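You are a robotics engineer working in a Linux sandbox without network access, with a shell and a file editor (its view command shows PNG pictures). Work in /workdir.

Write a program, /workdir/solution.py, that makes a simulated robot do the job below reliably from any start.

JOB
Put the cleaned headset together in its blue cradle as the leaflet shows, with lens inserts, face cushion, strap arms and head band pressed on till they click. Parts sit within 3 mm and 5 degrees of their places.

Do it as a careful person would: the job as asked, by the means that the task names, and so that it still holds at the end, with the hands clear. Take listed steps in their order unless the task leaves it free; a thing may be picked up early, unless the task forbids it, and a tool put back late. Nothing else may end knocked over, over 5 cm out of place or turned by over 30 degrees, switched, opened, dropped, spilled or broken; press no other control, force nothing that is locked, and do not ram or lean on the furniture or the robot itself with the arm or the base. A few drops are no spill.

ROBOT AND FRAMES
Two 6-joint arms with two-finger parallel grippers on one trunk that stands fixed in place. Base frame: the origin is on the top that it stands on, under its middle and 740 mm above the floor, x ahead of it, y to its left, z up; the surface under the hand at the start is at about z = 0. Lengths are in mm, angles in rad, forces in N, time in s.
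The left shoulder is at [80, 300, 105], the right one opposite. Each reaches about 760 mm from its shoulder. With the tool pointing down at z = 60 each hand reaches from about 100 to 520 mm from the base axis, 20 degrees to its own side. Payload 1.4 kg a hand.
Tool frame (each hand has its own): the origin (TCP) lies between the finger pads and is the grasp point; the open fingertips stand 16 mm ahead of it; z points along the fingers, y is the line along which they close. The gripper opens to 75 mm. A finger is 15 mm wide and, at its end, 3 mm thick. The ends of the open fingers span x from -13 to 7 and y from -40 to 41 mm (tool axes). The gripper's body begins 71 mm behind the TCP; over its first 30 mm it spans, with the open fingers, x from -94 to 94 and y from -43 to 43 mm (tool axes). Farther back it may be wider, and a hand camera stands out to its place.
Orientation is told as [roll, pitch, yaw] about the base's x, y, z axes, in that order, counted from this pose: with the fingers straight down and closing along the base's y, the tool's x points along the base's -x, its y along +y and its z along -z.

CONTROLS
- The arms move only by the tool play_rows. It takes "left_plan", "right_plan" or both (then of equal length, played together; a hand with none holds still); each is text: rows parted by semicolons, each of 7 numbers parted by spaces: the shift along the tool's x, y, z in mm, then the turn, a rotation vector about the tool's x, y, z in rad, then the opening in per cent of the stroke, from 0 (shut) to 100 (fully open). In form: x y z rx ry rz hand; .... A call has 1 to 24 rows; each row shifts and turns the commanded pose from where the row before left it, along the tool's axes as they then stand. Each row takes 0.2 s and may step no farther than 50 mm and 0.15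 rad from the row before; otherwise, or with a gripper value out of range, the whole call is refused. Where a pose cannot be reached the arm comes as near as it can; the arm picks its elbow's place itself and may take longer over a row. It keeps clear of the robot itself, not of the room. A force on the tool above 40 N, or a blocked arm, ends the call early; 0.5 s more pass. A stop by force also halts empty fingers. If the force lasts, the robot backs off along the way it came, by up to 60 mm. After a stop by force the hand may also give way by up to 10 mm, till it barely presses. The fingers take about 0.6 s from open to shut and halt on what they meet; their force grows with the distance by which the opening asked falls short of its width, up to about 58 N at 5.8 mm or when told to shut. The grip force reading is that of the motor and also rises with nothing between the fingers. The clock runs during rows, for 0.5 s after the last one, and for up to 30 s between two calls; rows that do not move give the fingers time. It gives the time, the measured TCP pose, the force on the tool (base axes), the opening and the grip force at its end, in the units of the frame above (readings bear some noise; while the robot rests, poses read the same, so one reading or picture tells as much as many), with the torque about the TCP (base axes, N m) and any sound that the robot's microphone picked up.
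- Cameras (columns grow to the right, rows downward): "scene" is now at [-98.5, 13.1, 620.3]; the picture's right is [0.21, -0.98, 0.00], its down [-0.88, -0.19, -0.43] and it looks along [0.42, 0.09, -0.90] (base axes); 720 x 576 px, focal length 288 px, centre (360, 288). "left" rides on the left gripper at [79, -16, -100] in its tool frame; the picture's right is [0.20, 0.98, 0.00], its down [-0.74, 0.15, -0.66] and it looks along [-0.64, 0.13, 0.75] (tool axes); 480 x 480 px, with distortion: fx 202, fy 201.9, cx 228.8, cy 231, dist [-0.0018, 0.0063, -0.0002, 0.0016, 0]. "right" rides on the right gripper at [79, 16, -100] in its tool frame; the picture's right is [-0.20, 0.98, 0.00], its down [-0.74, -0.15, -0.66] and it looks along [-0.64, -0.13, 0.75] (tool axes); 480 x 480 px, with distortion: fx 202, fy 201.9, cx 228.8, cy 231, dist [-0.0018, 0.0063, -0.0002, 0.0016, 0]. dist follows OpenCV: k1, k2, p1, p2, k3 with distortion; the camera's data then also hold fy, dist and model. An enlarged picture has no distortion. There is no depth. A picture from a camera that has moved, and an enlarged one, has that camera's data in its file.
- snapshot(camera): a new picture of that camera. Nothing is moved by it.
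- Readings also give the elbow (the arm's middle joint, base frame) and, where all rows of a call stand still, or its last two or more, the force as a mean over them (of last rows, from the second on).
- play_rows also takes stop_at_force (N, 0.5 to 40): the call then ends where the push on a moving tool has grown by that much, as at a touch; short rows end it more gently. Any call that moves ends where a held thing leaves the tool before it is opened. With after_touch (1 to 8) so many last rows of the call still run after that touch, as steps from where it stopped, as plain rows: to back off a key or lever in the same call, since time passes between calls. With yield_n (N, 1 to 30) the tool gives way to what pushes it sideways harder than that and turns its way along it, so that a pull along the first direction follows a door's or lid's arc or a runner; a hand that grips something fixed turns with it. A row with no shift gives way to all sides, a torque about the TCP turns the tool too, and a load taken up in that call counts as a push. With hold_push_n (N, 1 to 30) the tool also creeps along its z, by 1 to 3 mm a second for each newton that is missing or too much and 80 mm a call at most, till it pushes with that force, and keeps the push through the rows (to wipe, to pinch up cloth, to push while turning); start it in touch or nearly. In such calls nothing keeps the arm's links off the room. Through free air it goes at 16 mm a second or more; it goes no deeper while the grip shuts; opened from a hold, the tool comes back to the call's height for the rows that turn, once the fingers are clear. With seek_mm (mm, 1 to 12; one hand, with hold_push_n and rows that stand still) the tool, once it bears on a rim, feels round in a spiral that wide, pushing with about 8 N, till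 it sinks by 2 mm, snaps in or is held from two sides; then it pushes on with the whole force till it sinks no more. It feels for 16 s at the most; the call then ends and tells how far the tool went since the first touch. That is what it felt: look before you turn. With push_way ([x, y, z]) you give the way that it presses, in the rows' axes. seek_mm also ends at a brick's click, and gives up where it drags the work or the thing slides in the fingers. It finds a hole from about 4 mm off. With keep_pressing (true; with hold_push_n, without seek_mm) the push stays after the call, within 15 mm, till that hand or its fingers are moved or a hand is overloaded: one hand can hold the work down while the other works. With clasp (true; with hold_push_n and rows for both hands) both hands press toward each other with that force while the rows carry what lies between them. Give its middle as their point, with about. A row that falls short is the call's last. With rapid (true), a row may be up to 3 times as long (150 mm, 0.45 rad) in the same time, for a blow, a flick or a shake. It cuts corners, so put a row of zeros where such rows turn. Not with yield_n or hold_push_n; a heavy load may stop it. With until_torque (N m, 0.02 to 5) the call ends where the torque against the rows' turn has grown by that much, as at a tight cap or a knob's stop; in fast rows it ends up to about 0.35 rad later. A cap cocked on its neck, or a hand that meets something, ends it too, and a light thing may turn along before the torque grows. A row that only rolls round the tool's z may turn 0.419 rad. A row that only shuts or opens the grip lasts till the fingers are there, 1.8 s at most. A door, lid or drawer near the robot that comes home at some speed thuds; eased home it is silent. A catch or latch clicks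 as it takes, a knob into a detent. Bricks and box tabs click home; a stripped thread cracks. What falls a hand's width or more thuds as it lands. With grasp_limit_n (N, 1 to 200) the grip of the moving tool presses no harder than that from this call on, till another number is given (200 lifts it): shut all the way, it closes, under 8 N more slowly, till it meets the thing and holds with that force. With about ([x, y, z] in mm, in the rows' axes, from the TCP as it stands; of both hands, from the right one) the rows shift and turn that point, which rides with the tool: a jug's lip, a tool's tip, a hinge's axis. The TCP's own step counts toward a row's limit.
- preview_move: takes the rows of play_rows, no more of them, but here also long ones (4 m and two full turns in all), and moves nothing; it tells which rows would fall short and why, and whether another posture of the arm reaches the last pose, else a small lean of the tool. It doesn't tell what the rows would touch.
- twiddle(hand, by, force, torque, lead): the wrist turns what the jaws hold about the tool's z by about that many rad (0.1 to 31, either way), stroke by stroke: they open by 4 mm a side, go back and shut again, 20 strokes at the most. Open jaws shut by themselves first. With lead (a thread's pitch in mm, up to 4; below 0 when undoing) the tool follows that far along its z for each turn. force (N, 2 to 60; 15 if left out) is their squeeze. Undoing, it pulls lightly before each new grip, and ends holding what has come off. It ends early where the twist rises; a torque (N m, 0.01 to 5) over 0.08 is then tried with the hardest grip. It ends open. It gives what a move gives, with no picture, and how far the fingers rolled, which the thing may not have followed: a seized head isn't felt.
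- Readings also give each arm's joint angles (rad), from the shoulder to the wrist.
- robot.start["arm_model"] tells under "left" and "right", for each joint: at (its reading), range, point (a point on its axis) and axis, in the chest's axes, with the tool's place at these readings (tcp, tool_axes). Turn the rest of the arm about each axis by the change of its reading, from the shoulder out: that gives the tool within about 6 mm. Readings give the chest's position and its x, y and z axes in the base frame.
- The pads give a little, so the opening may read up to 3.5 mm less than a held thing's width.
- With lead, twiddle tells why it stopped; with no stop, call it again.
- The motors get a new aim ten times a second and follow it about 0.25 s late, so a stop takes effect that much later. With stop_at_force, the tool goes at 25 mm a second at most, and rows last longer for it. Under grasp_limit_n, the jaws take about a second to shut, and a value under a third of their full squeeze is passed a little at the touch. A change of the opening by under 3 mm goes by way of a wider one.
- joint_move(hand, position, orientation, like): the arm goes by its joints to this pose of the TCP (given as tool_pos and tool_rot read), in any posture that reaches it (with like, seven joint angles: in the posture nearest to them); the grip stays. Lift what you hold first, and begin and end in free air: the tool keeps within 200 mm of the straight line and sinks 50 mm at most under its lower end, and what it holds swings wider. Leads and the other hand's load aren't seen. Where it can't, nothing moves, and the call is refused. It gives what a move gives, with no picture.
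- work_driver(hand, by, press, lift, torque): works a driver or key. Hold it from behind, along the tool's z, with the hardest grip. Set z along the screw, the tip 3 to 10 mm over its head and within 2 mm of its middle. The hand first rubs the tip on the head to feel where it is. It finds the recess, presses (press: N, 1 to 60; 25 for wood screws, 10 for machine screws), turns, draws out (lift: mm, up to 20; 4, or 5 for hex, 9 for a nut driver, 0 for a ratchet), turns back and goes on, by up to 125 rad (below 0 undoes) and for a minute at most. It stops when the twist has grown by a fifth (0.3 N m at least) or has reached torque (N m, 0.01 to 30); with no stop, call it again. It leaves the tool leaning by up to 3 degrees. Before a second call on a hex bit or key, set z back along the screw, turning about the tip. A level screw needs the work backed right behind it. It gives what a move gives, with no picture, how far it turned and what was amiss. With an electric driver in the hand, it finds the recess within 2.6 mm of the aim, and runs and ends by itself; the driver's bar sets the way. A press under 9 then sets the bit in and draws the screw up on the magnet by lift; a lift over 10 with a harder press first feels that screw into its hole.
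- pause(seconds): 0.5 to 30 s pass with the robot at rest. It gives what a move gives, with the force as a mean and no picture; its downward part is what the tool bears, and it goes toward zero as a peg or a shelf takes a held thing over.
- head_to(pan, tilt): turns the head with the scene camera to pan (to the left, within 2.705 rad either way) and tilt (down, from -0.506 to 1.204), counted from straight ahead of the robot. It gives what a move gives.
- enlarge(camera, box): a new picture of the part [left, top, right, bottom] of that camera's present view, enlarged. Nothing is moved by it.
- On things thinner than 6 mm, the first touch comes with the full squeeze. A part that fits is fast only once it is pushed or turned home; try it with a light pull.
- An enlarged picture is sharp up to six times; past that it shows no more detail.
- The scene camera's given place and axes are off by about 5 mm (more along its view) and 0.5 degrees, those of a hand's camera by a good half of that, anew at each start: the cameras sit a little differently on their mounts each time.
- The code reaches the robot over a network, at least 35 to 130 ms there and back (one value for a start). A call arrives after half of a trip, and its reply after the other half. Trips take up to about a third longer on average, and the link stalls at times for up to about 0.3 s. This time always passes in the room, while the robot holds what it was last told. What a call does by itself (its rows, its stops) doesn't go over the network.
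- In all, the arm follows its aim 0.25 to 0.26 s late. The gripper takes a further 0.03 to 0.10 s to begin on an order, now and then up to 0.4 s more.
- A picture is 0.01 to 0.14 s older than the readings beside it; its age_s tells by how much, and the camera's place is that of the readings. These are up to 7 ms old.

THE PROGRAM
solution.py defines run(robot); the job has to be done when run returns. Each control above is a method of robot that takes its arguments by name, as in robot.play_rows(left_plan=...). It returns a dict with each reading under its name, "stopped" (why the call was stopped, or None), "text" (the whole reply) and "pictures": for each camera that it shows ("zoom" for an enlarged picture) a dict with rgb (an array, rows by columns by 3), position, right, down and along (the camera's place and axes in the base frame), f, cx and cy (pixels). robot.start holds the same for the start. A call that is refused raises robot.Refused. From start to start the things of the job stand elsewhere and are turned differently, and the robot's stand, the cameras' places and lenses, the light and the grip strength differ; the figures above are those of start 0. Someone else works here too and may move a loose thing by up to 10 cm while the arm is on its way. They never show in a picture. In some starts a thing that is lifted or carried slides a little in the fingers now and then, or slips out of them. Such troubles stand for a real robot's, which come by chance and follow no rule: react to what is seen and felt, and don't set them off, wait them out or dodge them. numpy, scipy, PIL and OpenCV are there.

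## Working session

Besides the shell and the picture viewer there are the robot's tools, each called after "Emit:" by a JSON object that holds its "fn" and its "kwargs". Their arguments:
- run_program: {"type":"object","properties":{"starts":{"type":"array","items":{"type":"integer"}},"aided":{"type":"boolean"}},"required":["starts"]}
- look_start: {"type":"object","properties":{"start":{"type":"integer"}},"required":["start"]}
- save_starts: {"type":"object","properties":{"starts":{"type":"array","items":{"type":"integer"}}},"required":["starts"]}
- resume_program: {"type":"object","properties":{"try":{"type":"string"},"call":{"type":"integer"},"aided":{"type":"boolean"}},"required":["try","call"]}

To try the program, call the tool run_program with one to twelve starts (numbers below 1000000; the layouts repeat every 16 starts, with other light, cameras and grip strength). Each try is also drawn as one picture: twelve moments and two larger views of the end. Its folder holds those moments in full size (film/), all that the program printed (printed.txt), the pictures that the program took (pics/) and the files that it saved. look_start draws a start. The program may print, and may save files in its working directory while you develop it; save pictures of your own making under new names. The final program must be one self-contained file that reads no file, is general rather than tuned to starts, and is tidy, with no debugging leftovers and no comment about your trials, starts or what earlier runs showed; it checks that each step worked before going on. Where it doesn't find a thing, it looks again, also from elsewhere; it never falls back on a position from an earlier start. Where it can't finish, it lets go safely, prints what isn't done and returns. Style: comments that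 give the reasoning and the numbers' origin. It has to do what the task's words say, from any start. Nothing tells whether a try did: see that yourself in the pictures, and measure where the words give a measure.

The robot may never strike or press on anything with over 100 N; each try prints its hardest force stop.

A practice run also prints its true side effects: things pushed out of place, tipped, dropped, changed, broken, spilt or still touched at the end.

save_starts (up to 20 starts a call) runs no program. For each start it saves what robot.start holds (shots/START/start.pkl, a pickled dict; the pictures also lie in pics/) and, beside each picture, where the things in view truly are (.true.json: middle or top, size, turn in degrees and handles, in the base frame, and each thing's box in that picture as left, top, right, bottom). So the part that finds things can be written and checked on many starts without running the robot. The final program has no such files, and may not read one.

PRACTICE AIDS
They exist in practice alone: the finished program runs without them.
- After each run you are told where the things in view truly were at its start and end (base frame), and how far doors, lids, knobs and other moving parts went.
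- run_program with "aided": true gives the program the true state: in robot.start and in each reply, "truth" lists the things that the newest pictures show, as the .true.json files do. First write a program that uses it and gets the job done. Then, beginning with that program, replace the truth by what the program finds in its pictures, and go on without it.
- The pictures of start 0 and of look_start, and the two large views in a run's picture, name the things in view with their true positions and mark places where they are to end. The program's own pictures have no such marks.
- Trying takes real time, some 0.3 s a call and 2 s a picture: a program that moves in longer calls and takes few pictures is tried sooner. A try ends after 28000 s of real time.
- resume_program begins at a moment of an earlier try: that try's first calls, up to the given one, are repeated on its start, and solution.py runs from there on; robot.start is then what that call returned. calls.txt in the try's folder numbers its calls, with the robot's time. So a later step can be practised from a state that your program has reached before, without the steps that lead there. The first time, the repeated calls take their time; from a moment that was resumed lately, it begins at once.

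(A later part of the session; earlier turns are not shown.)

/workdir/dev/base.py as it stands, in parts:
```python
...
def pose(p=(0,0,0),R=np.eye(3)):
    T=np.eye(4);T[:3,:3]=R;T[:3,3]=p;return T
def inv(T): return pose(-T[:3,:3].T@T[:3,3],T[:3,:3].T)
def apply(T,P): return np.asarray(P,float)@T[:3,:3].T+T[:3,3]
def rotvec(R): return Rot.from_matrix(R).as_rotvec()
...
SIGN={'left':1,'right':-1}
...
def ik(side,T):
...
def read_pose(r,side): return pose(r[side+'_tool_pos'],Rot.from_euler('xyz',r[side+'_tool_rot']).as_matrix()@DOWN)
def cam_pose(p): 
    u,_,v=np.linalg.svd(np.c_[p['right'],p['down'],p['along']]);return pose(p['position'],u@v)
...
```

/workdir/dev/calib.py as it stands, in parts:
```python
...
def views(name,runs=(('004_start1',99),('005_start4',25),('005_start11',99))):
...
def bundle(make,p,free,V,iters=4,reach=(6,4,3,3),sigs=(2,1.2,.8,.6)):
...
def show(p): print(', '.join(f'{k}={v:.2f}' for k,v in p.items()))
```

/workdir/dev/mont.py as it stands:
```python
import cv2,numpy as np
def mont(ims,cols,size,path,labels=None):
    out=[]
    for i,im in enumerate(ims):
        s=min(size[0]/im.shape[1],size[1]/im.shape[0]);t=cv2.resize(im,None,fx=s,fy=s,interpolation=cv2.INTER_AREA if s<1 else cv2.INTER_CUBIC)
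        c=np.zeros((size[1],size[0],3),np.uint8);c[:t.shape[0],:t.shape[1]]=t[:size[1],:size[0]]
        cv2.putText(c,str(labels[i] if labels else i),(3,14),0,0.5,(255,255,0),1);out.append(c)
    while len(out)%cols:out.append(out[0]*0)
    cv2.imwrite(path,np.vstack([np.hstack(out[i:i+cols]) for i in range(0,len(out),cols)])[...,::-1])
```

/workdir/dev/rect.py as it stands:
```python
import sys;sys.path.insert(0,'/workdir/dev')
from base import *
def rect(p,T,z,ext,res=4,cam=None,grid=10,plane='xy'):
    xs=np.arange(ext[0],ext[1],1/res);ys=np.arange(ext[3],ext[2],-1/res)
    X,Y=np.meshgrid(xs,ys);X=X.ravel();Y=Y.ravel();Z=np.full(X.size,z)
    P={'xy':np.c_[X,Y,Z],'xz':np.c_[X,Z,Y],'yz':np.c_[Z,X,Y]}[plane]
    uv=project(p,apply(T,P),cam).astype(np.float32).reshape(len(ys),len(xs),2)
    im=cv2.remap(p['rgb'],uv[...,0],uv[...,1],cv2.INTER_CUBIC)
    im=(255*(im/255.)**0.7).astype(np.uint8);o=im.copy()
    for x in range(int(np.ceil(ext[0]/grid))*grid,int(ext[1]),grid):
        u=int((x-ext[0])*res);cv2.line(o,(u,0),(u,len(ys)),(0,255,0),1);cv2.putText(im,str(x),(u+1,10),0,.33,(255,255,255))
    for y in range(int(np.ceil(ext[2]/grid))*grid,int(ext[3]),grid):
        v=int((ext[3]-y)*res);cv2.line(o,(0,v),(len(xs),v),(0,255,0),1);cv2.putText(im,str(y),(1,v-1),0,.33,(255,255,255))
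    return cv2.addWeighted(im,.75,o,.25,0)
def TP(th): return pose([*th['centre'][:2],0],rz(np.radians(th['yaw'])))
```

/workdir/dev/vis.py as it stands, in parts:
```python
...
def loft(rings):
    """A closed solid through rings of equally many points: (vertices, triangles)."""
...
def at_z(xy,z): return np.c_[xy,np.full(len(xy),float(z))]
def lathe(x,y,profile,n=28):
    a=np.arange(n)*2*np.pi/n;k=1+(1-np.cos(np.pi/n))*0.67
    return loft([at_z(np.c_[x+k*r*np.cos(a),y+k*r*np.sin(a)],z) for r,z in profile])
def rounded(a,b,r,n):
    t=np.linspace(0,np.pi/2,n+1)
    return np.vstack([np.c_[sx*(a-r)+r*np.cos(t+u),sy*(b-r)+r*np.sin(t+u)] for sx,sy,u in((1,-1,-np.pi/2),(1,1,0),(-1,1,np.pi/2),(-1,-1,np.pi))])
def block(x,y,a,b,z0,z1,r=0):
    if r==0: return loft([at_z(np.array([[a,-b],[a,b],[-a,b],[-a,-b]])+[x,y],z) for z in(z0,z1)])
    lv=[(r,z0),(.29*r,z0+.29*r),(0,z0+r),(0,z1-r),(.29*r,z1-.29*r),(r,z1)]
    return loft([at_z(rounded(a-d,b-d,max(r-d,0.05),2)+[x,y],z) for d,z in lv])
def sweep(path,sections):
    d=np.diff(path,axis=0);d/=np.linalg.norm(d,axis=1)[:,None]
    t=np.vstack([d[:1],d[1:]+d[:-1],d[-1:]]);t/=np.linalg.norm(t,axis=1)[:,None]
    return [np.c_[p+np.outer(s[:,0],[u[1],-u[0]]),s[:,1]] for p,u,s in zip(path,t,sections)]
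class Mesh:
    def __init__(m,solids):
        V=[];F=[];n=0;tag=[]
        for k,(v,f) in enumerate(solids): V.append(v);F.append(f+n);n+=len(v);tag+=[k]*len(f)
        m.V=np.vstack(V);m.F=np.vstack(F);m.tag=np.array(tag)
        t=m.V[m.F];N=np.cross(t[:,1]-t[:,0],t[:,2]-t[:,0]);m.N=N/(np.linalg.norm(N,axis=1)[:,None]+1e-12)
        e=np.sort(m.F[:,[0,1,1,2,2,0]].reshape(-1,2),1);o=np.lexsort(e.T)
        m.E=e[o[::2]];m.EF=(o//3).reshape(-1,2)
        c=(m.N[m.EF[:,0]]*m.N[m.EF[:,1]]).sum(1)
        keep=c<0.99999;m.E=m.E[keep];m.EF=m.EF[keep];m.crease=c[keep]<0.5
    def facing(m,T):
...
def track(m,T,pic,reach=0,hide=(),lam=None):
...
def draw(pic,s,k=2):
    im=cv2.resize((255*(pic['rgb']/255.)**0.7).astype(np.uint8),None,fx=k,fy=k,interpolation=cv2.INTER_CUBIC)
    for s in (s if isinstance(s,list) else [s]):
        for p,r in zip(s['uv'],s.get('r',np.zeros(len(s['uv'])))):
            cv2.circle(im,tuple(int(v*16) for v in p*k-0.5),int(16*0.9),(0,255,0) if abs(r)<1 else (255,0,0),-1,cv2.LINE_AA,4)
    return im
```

View /workdir/pics/a.png

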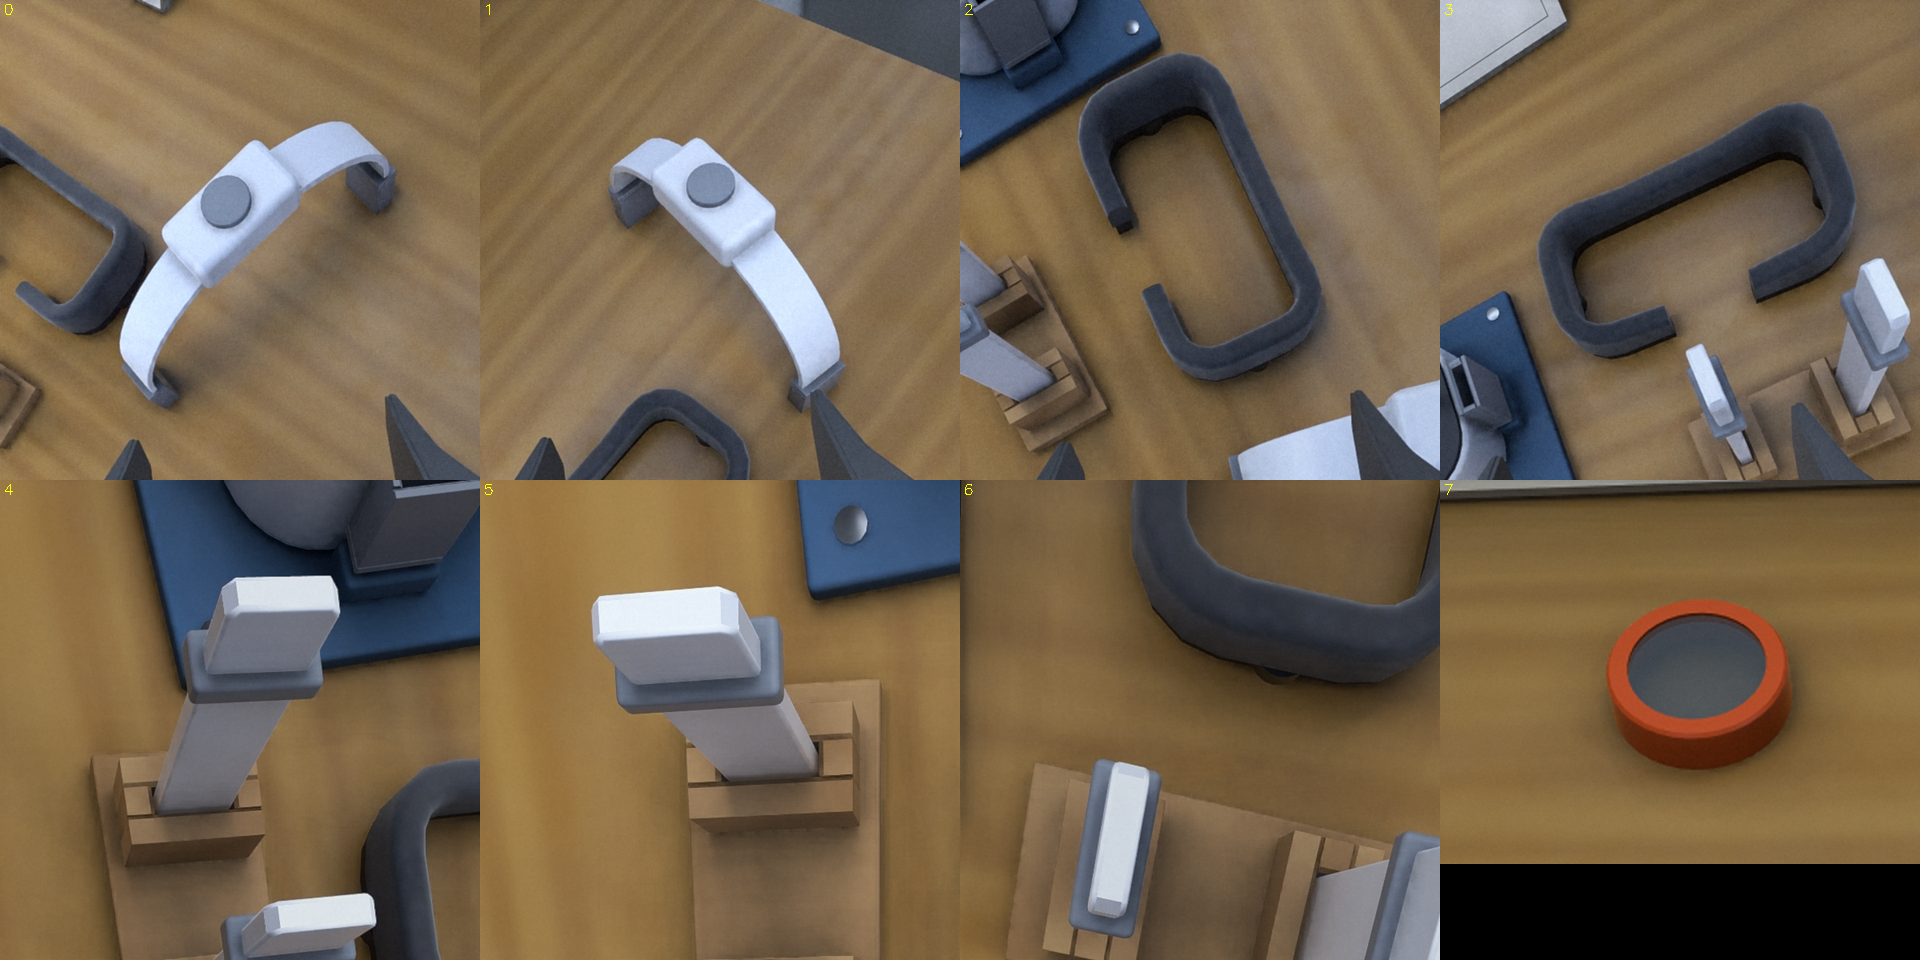

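```bash
cd /workdir; python3 - <<'EOF'
s=open('dev/vis.py').read()
s=s.replace("""        for k,(v,f) in enumerate(solids): V.append(v);F.append(f+n);n+=len(v);tag+=[k]*len(f)""","""        kind=[]
        for k,(v,f,*o) in enumerate(solids): V.append(v);F.append(f+n);n+=len(v);tag+=[k]*len(f);kind+=[o[0] if o else 2]*len(f)""")
s=s.replace("keep=c<0.99999;m.E=m.E[keep];m.EF=m.EF[keep];m.crease=c[keep]<0.5","kind=np.array(kind)[m.EF[:,0]];keep=(c<0.99999)&(kind>0);m.E=m.E[keep];m.EF=m.EF[keep];m.crease=((c<0.5)&(kind>1))[keep]")
open('dev/vis.py','w').write(s)
EOF
cat > dev/models.py <<'EOF'
from vis import *
VIS=dict(px=115,py=69.8,pz=8,p0=0,sx=103.6,sy=58.2,sr=3.9,sz=0.3,a=83,b=44.8,r=29.2,n0=18.8,n1=8,nd=24.4,zt=53,zb=49.5,wa=85,wb=46.3,wr=30,lx=32,ly=4.5,l0=18.5,l1=17,lz=61,lc=58,gr=15.5,pinx=75,piny=0,pinr=2.7,pinz=70,s0=85.4,s1=98.2,sw=14.4,szt=53,sz0=18,i0=88.2,i1=95,iw=11.5,iz=52,bx=40,by=53,ba=13,bb=6.5,bz=22,cx=42,cz=37,cr=4)
def visor(p):
    g=type('P',(),p)
    def face(a,b,r): return np.vstack([rounded(a,b,r,6),[[-g.n0,-b],[-g.n1,-g.nd],[g.n1,-g.nd],[g.n0,-b]]])
    S=[block(0,0,g.px,g.py,g.p0,g.pz,1.5),(*loft([at_z(face(g.wa,g.wb,g.wr),z) for z in(8,g.zb-1)]),1),loft([at_z(face(g.a,g.b,g.r),z) for z in(g.zb,g.zt)])]
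    for s in(-1,1):
        S+=[(*lathe(s*g.sx,t*g.sy,[(g.sr,g.pz+g.sz),(g.sr*.5,g.pz+g.sz+1)],12),1) for t in(-1,1)]
        S+=[(*lathe(s*g.lx,g.ly,[(g.l0,g.zt),(g.l0,g.lc),(g.l1,g.lz)]),1),(*lathe(s*g.lx,g.ly,[(g.gr,g.lz+.05),(g.gr-1,g.lz+.1)]),1)]
        S+=[(*lathe(s*g.pinx,g.piny,[(g.pinr,g.zt),(g.pinr,g.pinz-2),(g.pinr-1,g.pinz)],10),1)]
        S+=[(*block(s*(g.s0+g.s1)/2,g.piny,(g.s1-g.s0)/2,g.sw,g.sz0,g.szt),1)]
        S+=[(*block(s*g.bx,t*g.by,g.ba,g.bb,6,g.bz,1.5),1) for t in(-1,1)]
    return Mesh(S)
def cpath(g,n=4,extra=()): 
    r=rounded(g.a,g.b,g.r,n);k=n+1
    mid=[[x,g.b] for x in extra]
    return np.vstack([[[g.gap,-g.b]],r[:2*k]]+([mid] if mid else [])+[r[2*k:],[[-g.gap,-g.b]]])
SPA=dict(a=75,b=37,r=24,gap=23,w=3.75,h=10,bx=75,by=0,br=7.5,hr=3.3)
def spacer(p):
    g=type('P',(),p);path=cpath(g)
    S=[loft(sweep(path,[np.array([[-g.w,0],[g.w,0],[g.w,g.h],[-g.w,g.h]])]*len(path)))]
    for s in(-1,1): S+=[lathe(s*g.bx,g.by,[(g.br,0),(g.br,g.h+.02)],16),(*lathe(s*g.bx,g.by,[(g.hr,g.h+.05),(g.hr-1,g.h+.1)],12),1)]
    return Mesh(S)
CUS=dict(a=75,b=37,r=24,gap=23,w=4,hb=7,bx=75,br=7.5,bh=7,fw=6,f0=4.5,zm=.4,k1=.8,z1=.8,k2=.35,z2=.97,h0=22,h1=24,h2=29,h3=32,h4=32,h5=29,h6=26,h7=23,h8=22)
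def cushion(p):
    g=type('P',(),p);path=cpath(g,4,(35,15,-15,-35))
    h=[g.h0,g.h1,(g.h1+g.h2)/2,g.h2,(g.h2+g.h3)/2,g.h3,g.h4,(g.h4+g.h5)/2,g.h5,(g.h5+g.h6)/2,g.h6,g.h7,g.h8];h=h+h[::-1]
    def sec(h):
        H=h-g.hb;r=np.array([[g.w,0],[g.w,g.hb],[g.f0,g.hb+.3],[g.fw,g.hb+g.zm*H],[g.fw*g.k1,g.hb+g.z1*H],[g.fw*g.k2,g.hb+g.z2*H]])
        return np.vstack([r,r[::-1]*[-1,1]])
    S=[(*loft(sweep(path,[sec(x) for x in h])),1)]
    for s in(-1,1): S+=[(*lathe(s*g.bx,0,[(g.br,0),(g.br,g.bh)],16),1)]
    return Mesh(S)
LEN=dict(R=23,h=13,c=1,gr=18)
def lens(p):
    g=type('P',(),p)
    return Mesh([(*lathe(0,0,[(g.R,0),(g.R,g.h-g.c),(g.R-g.c,g.h)],36),1),(*lathe(0,0,[(g.gr,g.h+.05),(g.gr-1,g.h+.1)],36),1)])
STR=dict(t=3,w=11,L=120,ct=6,cw=14,c0=94,c1=100,ch=1.5,tt=3,tw=11,e=1)
def strap(p):
    g=type('P',(),p)
    ring=lambda a,b,z:at_z(rounded(a,b,0.8,2),z)
    return Mesh([(*loft([ring(g.t-1,g.w-1.5,0),ring(g.t,g.w,2),ring(g.t,g.w,g.c0+1)]),1),(*block(0,0,g.ct,g.cw,g.c0,g.c1,1.2),1),(*loft([ring(g.tt,g.tw,g.c1),ring(g.tt,g.tw,g.L-g.ch),ring(g.tt-g.e,g.tw-g.ch,g.L)]),1)])
BAN=dict(A=91.6,B=50,z0=27,e=1,w=12,t=1.5,sx=91.6,sa=6.4,sb=14.4,sh=27,ca=30,cb=17,c0=68,c1=88,dr=11,dz=92)
def band(p):
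    g=type('P',(),p);t=np.linspace(0,np.pi,21)
    path=np.c_[g.A*np.sign(np.cos(t))*np.abs(np.cos(t))**g.e,g.z0+g.B*np.abs(np.sin(t))**g.e]
    r=np.array(sweep(path,[np.array([[-g.t,-g.w],[g.t,-g.w],[g.t,g.w],[-g.t,g.w]])]*len(path)))[:,:,[0,2,1]]
    S=[(*loft(r),1),(*block(0,0,g.ca,g.cb,g.c0,g.c1,3),1),(*lathe(0,0,[(g.dr,g.c1),(g.dr,g.dz)],24),1)]
    S+=[(*block(s*g.sx,0,g.sa,g.sb,0,g.sh),1) for s in(-1,1)]
    return Mesh(S)
EOF
cat > /tmp/t.py <<'EOF'
import sys;sys.path.insert(0,'/workdir/dev')
from calib import *
out={}
def do(name,make,p,fixed,V,n=4,dz=0):
    m=make(p)
    if V is None:
        V=views(name)
        for v in V: v[1],s=track(m,v[1]@pose([0,0,dz]),v[0],60)
    free=[k for k in p if k not in fixed]
    for i in range(n):
        p,sd=bundle(make,p,free,V,reach=(10,6,4,3) if i<2 else (4,3,3,3),sigs=(4,2,1.2,.8) if i<2 else (1.2,.8,.7,.6))
        m=make(p)
        for v in V: v[1],s=track(m,v[1],v[0],30 if i<2 else 0)
    print(name);show(p);show(sd);ims=[]
    for v in V:
        v[1],s=track(m,v[1],v[0]);print(v[2],(np.abs(s['r'])<1).mean().round(2),end=' | ');ims.append(draw(v[0],s,2))
    print();out[name]=(p,V,ims)
do('headset visor',visor,VIS,('pinx','pz'),pickle.load(open('/tmp/V2.pkl','rb'))[0])
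do('spacer frame',spacer,SPA,('bx',),None)
do('face cushion',cushion,CUS,('a','bx'),None)
do('head band',band,BAN,('sx',),None)
pickle.dump(out,open('/tmp/out.pkl','wb'))
mont([out['face cushion'][2][i] for i in(1,4,7)]+[out['head band'][2][i] for i in(8,11,15)],3,(640,600),'pics/a.png')
EOF
python3 /tmp/t.py
```

```text
headset visor
px=114.96, py=69.96, pz=8.00, p0=-0.05, sx=102.98, sy=58.03, sr=3.82, sz=1.20, a=82.77, b=44.73, r=29.22, n0=18.61, n1=7.84, nd=24.34, zt=52.97, zb=49.53, wa=84.86, wb=46.00, wr=29.47, lx=32.03, ly=3.98, l0=18.86, l1=15.86, lz=61.03, lc=56.88, gr=15.88, pinx=75.00, piny=-0.07, pinr=2.90, pinz=69.48, s0=85.05, s1=97.75, sw=14.32, szt=53.17, sz0=18.02, i0=88.20, i1=95.00, iw=11.50, iz=52.00, bx=39.99, by=53.12, ba=12.74, bb=6.80, bz=23.81, cx=42.00, cz=37.00, cr=4.00
px=0.09, py=0.06, p0=0.14, sx=0.09, sy=0.06, sr=0.03, sz=0.10, a=0.07, b=0.04, r=0.09, n0=0.07, n1=0.07, nd=0.05, zt=0.09, zb=0.10, wa=0.07, wb=0.06, wr=0.16, lx=0.03, ly=0.03, l0=0.03, l1=0.08, lz=0.11, lc=0.15, gr=0.02, piny=0.04, pinr=0.04, pinz=0.21, s0=0.09, s1=0.08, sw=0.05, szt=0.11, sz0=0.25, i0=1.83, i1=1.83, iw=1.83, iz=1.83, bx=0.06, by=0.06, ba=0.06, bb=0.05, bz=0.17, cx=1.83, cz=1.83, cr=1.83
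t4:9 0.9 | 11:9 0.91 | 11:81 0.87 | 11:83 0.83 | 11:85 0.8 | 11:87 0.96 | 11:89 0.92 | 11:91 0.89 | 11:93 0.91 | 11:95 0.84 | 11:97 0.83 | 
spacer frame
a=74.90, b=36.91, r=22.01, gap=22.96, w=3.83, h=9.82, bx=75.00, by=0.28, br=7.57, hr=3.28
a=0.02, b=0.02, r=0.04, gap=0.03, w=0.01, h=0.03, by=0.03, br=0.02, hr=0.03
t1:1 0.83 | t4:1 0.92 | t4:11 0.91 | t4:13 0.85 | t4:15 0.91 | t4:17 0.77 | t4:19 0.85 | t4:21 0.9 | t4:23 0.89 | 11:1 0.93 | 11:11 0.92 | 11:13 0.84 | 11:15 0.82 | 11:17 0.91 | 11:19 0.9 | 11:21 0.81 | 11:23 0.9 | 
face cushion
a=75.00, b=37.20, r=22.09, gap=22.97, w=4.34, hb=8.10, bx=75.00, br=7.36, bh=9.25, fw=6.29, f0=5.89, zm=0.27, k1=0.79, z1=0.92, k2=0.42, z2=1.04, h0=21.35, h1=25.39, h2=29.44, h3=31.34, h4=31.81, h5=30.08, h6=25.75, h7=22.39, h8=21.25
b=0.04, r=0.06, gap=0.05, w=0.04, hb=0.08, br=0.05, bh=0.73, fw=0.04, f0=0.04, zm=0.03, k1=0.01, z1=0.03, k2=0.07, z2=0.04, h0=0.44, h1=0.57, h2=0.70, h3=0.76, h4=0.77, h5=0.72, h6=0.58, h7=0.47, h8=0.43
t1:6 0.79 | t4:6 0.94 | 11:6 0.92 | 11:39 0.96 | 11:41 0.88 | 11:43 0.94 | 11:45 0.76 | 11:47 0.94 | 11:49 0.96 | 11:51 0.96 | 
head band
A=91.73, B=52.30, z0=27.42, e=1.01, w=13.28, t=1.81, sx=91.60, sa=6.53, sb=14.43, sh=26.68, ca=30.92, cb=16.74, c0=70.85, c1=88.80, dr=11.94, dz=91.52
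A=0.06, B=0.18, z0=0.14, e=0.00, w=0.02, t=0.04, sa=0.06, sb=0.05, sh=0.25, ca=0.05, cb=0.03, c0=0.22, c1=0.21, dr=0.03, dz=0.22
t1:7 0.92 | t1:23 0.94 | t1:25 0.93 | t1:27 0.91 | t1:29 0.94 | t1:31 0.83 | t1:33 0.95 | t1:35 0.98 | t4:7 0.94 | 11:7 0.94 | 11:53 0.93 | 11:55 0.85 | 11:57 0.87 | 11:59 0.88 | 11:61 0.9 | 11:63 0.95 | 11:65 0.92 | 
```

View /workdir/pics/a.png

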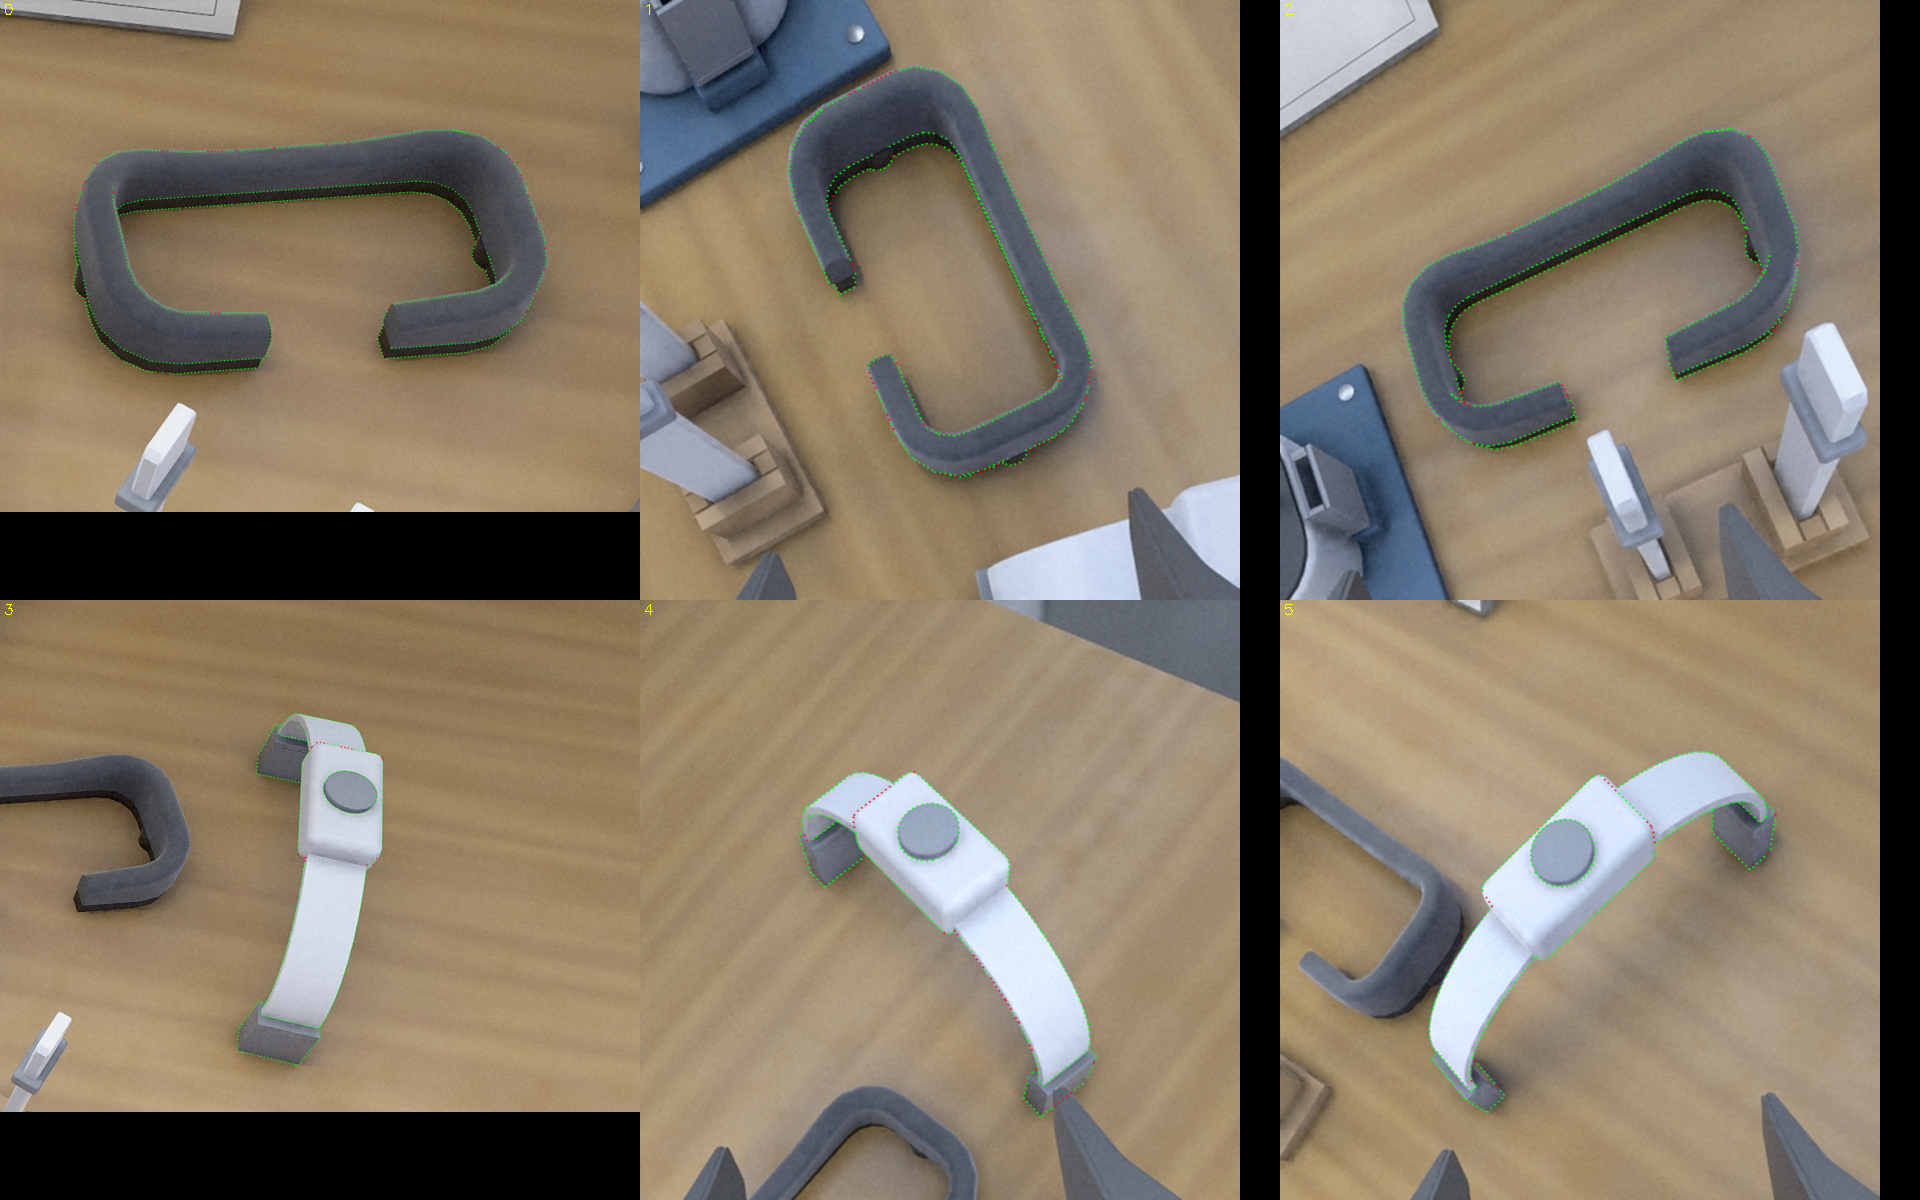

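```bash
cd /workdir; cat >> dev/models.py <<'EOF'
BLK=dict(a=50,b=25,h=8,x=28,ha=10,hb=18,hz=30)
def slotblock(p):
    g=type('P',(),p)
    return Mesh([block(0,0,g.a,g.b,0,g.h)]+[block(s*g.x,0,g.ha,g.hb,g.h,g.hz) for s in(-1,1)])
EOF
cat > /tmp/t2.py <<'EOF'
exec(open('/tmp/t.py').read().split("do('headset")[0])
out=pickle.load(open('/tmp/out.pkl','rb'))
do('strap arm',strap,STR,('L',),None,dz=8)
do('lens insert',lens,LEN,('R',),None)
V=[[v[0],v[1]@pose([0,0,-8]),v[2]] for v in out['strap arm'][1]]
W=[]
for v,(run) in zip(V,V):
    best=None
    for sx in(-28,28):
        T,s=track(slotblock(BLK),v[1]@pose([sx,0,0]),v[0]);q=(np.abs(s['r'])<1).sum()
        if best is None or q>best[0]:best=(q,T)
    W.append([v[0],best[1],v[2]])
do('block',slotblock,BLK,('a',),W,n=2)
pickle.dump(out,open('/tmp/out.pkl','wb'))
mont([out['strap arm'][2][i] for i in(1,3,8)]+[out['lens insert'][2][1]]+[out['block'][2][i] for i in(1,8)],3,(560,520),'pics/a.png')
for name in('headset visor','spacer frame','head band','face cushion'):
  V0=views(name)
  for v0,v in zip(V0,out[name][1]):
    s=v0[3]
    if not v0[2].startswith('11'):continue
    TPw=cam_pose(v0[0])@v0[1];Ct=TPw@inv(v[1]);Cg=cam_pose(v0[0]);E=Ct@inv(Cg)
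    if s['read']:
        Tr=read_pose(s['read'],s['kind']);print(name[:6],s['kind'],'tcp err',apply(E,Tr[:3,3])-Tr[:3,3],'rot(tool)',np.degrees(Tr[:3,:3].T@rotvec(E[:3,:3])),'q',ik(s['kind'],Tr),'dq',np.degrees(ik(s['kind'],E@Tr)-ik(s['kind'],Tr)))
    else: print(name[:6],'scene',Ct[:3,3]-Cg[:3,3],np.degrees(rotvec(E[:3,:3])))
EOF
python3 /tmp/t2.py
```

```text
strap arm
t=2.90, w=10.68, L=120.00, ct=5.77, cw=13.50, c0=92.68, c1=99.45, ch=1.70, tt=2.88, tw=10.60, e=-0.08
t=0.02, w=0.05, ct=0.03, cw=0.08, c0=0.11, c1=0.09, ch=0.06, tt=0.02, tw=0.06, e=0.02
t1:3 0.89 | t1:5 0.83 | t1:9 0.59 | t1:11 0.63 | t1:13 0.81 | t1:15 0.91 | t1:17 0.92 | t1:19 0.97 | t1:21 0.81 | t4:3 0.92 | t4:5 0.82 | 11:3 0.83 | 11:5 0.47 | 11:25 0.88 | 11:27 0.95 | 11:29 0.96 | 11:31 0.98 | 11:33 0.95 | 11:35 0.68 | 11:37 0.88 | 
lens insert
R=23.00, h=13.24, c=0.95, gr=17.63
h=0.04, c=0.05, gr=0.02
t1:2 0.99 | t1:4 0.98 | t4:2 0.98 | t4:4 0.97 | 11:2 0.97 | 11:4 0.62 | 
block
a=50.00, b=25.06, h=7.56, x=28.25, ha=10.32, hb=18.55, hz=28.15
b=0.02, h=0.07, x=0.02, ha=0.02, hb=0.03, hz=0.14
t1:3 0.5 | t1:5 0.53 | t1:9 0.58 | t1:11 0.57 | t1:13 0.39 | t1:15 0.34 | t1:17 0.36 | t1:19 0.66 | t1:21 0.53 | t4:3 0.4 | t4:5 0.49 | 11:3 0.43 | 11:5 0.46 | 11:25 0.58 | 11:27 0.61 | 11:29 0.63 | 11:31 0.55 | 11:33 0.57 | 11:35 0.6 | 11:37 0.58 | 
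headse scene [ -3.2  -12.41   7.5 ] [-0.35 -0.33  0.17]
headse left tcp err [ 3.72  5.21 -5.11] rot(tool) [0.73 1.71 0.88] q [ 1.56  0.08  1.87  1.25  2.24 -1.3 ] dq [-0.23  0.09  2.02 -0.8   1.47 -0.25]
headse left tcp err [ 2.88 -0.43 -5.45] rot(tool) [-1.4  -0.9  -1.13] q [-0.13  0.09  1.93  1.34  0.79  1.42] dq [ 0.51  1.82 -1.12  0.57  0.99  0.61]
headse left tcp err [ 3.9  -0.45 -6.8 ] rot(tool) [-1.55 -0.49 -1.7 ] q [-0.34 -0.57  2.45  1.14  0.67  1.33] dq [ 1.1   2.04  0.11 -1.27  0.95  1.7 ]
headse left tcp err [ 4.53  2.06 -3.81] rot(tool) [-1.98 -0.71 -1.2 ] q [0.3  0.28 1.42 1.44 1.16 1.14] dq [ 0.01  2.16 -2.39  1.86  1.46  0.59]
headse left tcp err [ 3.53  6.21 -4.64] rot(tool) [1.7  1.   0.34] q [ 1.38  0.12  1.67  1.4   2.05 -1.8 ] dq [-0.3   0.03  1.66 -0.23  1.37  0.08]
headse left tcp err [ 6.51  5.51 -6.27] rot(tool) [0.98 1.44 1.66] q [ 1.89 -0.54  2.41  1.15  2.45 -1.54] dq [-1.12 -1.09  2.76 -1.45  1.3  -2.19]
headse left tcp err [ 2.14  1.84 -8.16] rot(tool) [-1.25 -1.37 -1.25] q [-0.01 -0.44  2.09  1.25  0.95  1.91] dq [-0.03  1.6   0.07  0.35  0.87  0.06]
headse right tcp err [-2.96 -1.74  0.92] rot(tool) [-1.31 -1.34 -0.24] q [ 0.16 -0.28  2.33  0.7   0.72  1.61] dq [ 0.19 -2.61  1.33 -0.74  1.48  1.38]
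headse right tcp err [-13.72   2.28  -0.08] rot(tool) [0.47 1.88 1.96] q [ 1.83  0.16  1.49  1.18  2.51 -1.85] dq [ 2.46  1.79 -1.05  1.04  2.44  4.78]
spacer scene [ -2.1  -10.67   7.63] [-0.38 -0.22  0.09]
spacer left tcp err [ 0.97  2.86 -2.32] rot(tool) [0.57 1.1  0.6 ] q [ 0.81 -0.07  2.04  1.19  2.3  -1.48] dq [-0.22  0.4   0.8  -0.49  1.05 -0.29]
spacer left tcp err [ 3.9  -1.25 -5.13] rot(tool) [-1.93  0.01 -1.29] q [-0.85  0.21  1.64  1.42  0.93  1.37] dq [ 0.8   1.93 -1.09  0.94  0.24  0.86]
spacer left tcp err [-0.98  2.98 -2.06] rot(tool) [ 1.56 -0.1  -0.08] q [ 0.37  0.11  1.59  1.37  1.9  -1.92] dq [-0.22  0.93 -0.58  1.17  0.42  0.36]
spacer left tcp err [ 3.18 -0.37 -6.53] rot(tool) [-1.83 -0.23 -1.96] q [-0.93 -0.42  2.25  1.07  0.88  1.49] dq [ 1.03  1.73  0.01 -0.23  0.58  1.78]
spacer left tcp err [ 1.39  3.9  -0.61] rot(tool) [0.99 0.82 0.16] q [ 0.8   0.1   1.82  1.41  2.29 -1.8 ] dq [-0.39  0.23  0.56 -0.1   1.1   0.01]
spacer left tcp err [ 4.27  0.59 -5.14] rot(tool) [-2.93 -0.51 -1.41] q [-0.6   0.14  1.59  1.36  1.16  1.62] dq [ 0.49  3.33 -2.98  2.66  0.36  0.66]
spacer left tcp err [ 3.75 -0.39 -4.94] rot(tool) [-2.58 -0.06 -1.5 ] q [-0.69 -0.07  1.77  1.27  1.09  1.4 ] dq [ 0.79  2.5  -1.7   1.65  0.58  1.07]
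head b scene [ -5.23 -12.62   8.15] [-0.47 -0.29  0.43]
head b right tcp err [-9.35 -7.62  1.45] rot(tool) [-0.83 -0.08 -0.18] q [-1.06 -0.69  2.32  1.24  0.84  1.88] dq [-5.37  1.36 -1.06  3.42 -1.02 -6.53]
head b right tcp err [-9.5   4.62  2.18] rot(tool) [2.16 1.09 2.98] q [ 0.99  0.08  2.    1.44  2.43 -1.22] dq [ 2.86 -0.81  1.08  0.42  0.74  5.22]
head b right tcp err [-5.56  3.43  4.74] rot(tool) [2.54 1.11 1.74] q [ 0.43  0.14  1.58  1.44  1.97 -1.58] dq [ 1.55 -2.65  2.38 -1.82  1.15  2.33]
head b right tcp err [-4.   -5.83  0.14] rot(tool) [-1.21 -1.18 -0.46] q [-0.73  0.13  1.67  1.39  1.06  1.3 ] dq [-1.01 -0.95  0.54 -0.74  0.84 -0.8 ]
head b right tcp err [-7.8   1.94  6.15] rot(tool) [1.43 1.8  2.13] q [ 0.77 -0.52  2.08  1.36  2.21 -1.92] dq [ 3.72 -1.33  0.17  1.53  2.11  5.23]
head b right tcp err [-7.16 -5.51 -2.24] rot(tool) [-0.61 -1.02 -0.84] q [-1.03  0.08  1.91  1.4   0.8   1.28] dq [-1.63  0.02 -0.11  0.35  1.2  -2.16]
head b right tcp err [-10.54  -5.99  -0.92] rot(tool) [-0.27 -0.28 -0.81] q [-1.45 -0.83  2.58  1.33  0.59  1.16] dq [ -7.28   5.35  -1.27   6.06   0.27 -13.28]
face c scene [ -8.07 -13.62   3.41] [-0.52 -0.7   0.52]
face c right tcp err [-11.68   3.38   3.05] rot(tool) [1.81 2.5  1.8 ] q [ 1.21 -0.3   1.94  1.42  2.1  -1.73] dq [ 4.99 -0.91  1.18  0.36  2.69  6.37]
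face c right tcp err [-5.22 -4.41 -1.22] rot(tool) [-0.5  -1.64 -1.04] q [-0.67 -0.03  2.04  1.41  0.83  1.12] dq [-1.11 -0.95  0.17  0.15  1.55 -1.41]
face c right tcp err [-7.67 -5.76 -0.65] rot(tool) [-0.63 -1.09 -0.95] q [-0.87 -0.75  2.42  1.39  0.76  1.03] dq [-5.4   0.67 -0.52  3.88  0.32 -7.58]
face c right tcp err [-6.27 -6.03 -4.86] rot(tool) [-2.76 -0.22 -0.31] q [-0.24 -0.03  1.79  1.38  1.12  1.43] dq [-1.78 -3.33  4.3  -3.17 -0.23 -0.93]
face c right tcp err [-11.93   3.68   0.88] rot(tool) [2.11 1.43 2.33] q [ 1.58 -0.27  2.23  1.35  2.36 -1.25] dq [4.53 1.13 0.07 1.34 1.23 7.25]
face c right tcp err [-7.01 -5.95  0.12] rot(tool) [-1.59 -0.56 -0.75] q [-0.59 -0.58  2.19  1.38  0.93  1.58] dq [-3.48 -1.25  0.3   1.55  0.04 -3.87]
face c right tcp err [-10.56   3.95   2.93] rot(tool) [1.66 2.61 2.31] q [ 1.27 -0.05  1.92  1.43  2.18 -1.79] dq [ 3.67 -0.87  1.27 -0.36  1.7   5.27]
```

View /workdir/pics/a.png

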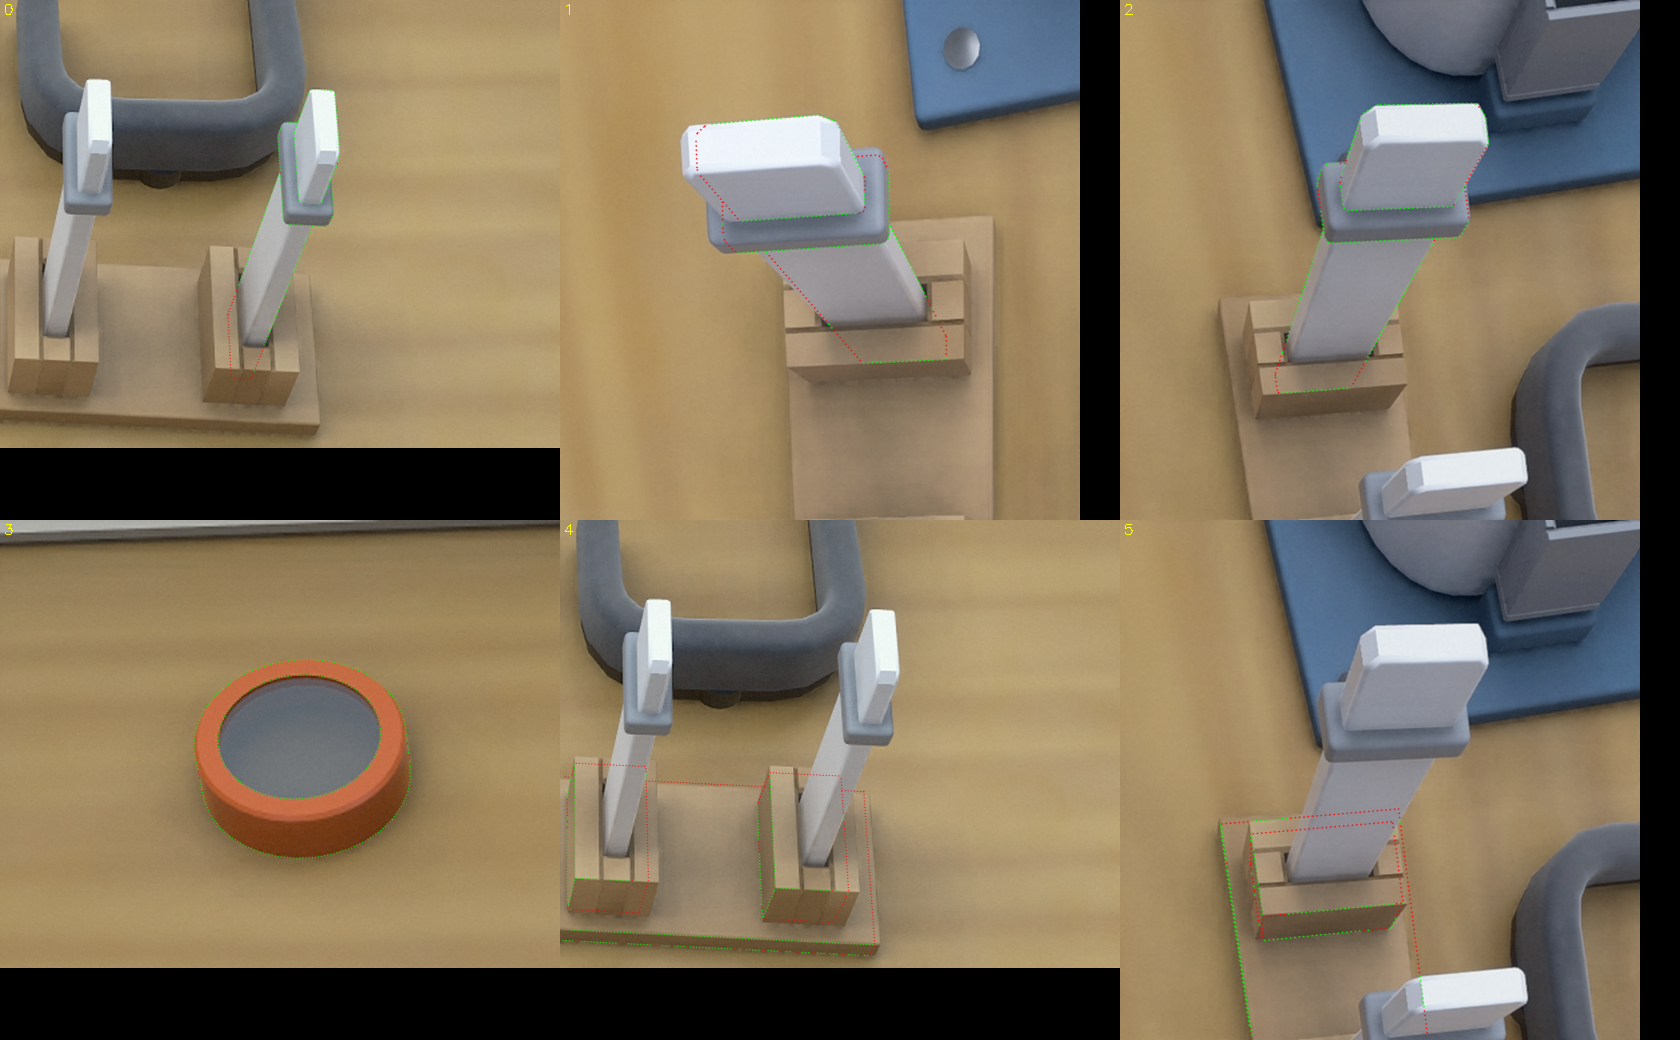

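```bash
cd /workdir
cat > /tmp/t.py <<'EOF'
import sys;sys.path.insert(0,'/workdir/dev')
from calib import *
ims=[]
for side in SIGN:
  acc=[]
  for s in range(16):
    st=pickle.load(open(f'shots/{s}/start.pkl','rb'));acc.append(st['pictures'][side]['rgb'].astype(np.float32))
  acc=np.array(acc);m=(255*(acc.mean(0)/255)**0.55).astype(np.uint8)
  m=cv2.resize(m[170:480,30:440],None,fx=2.2,fy=2.2,interpolation=cv2.INTER_CUBIC);ims.append(m)
cv2.imwrite('pics/a.png',np.hstack(ims)[...,::-1])
EOF
python3 /tmp/t.py
```

```text
(no output)
```

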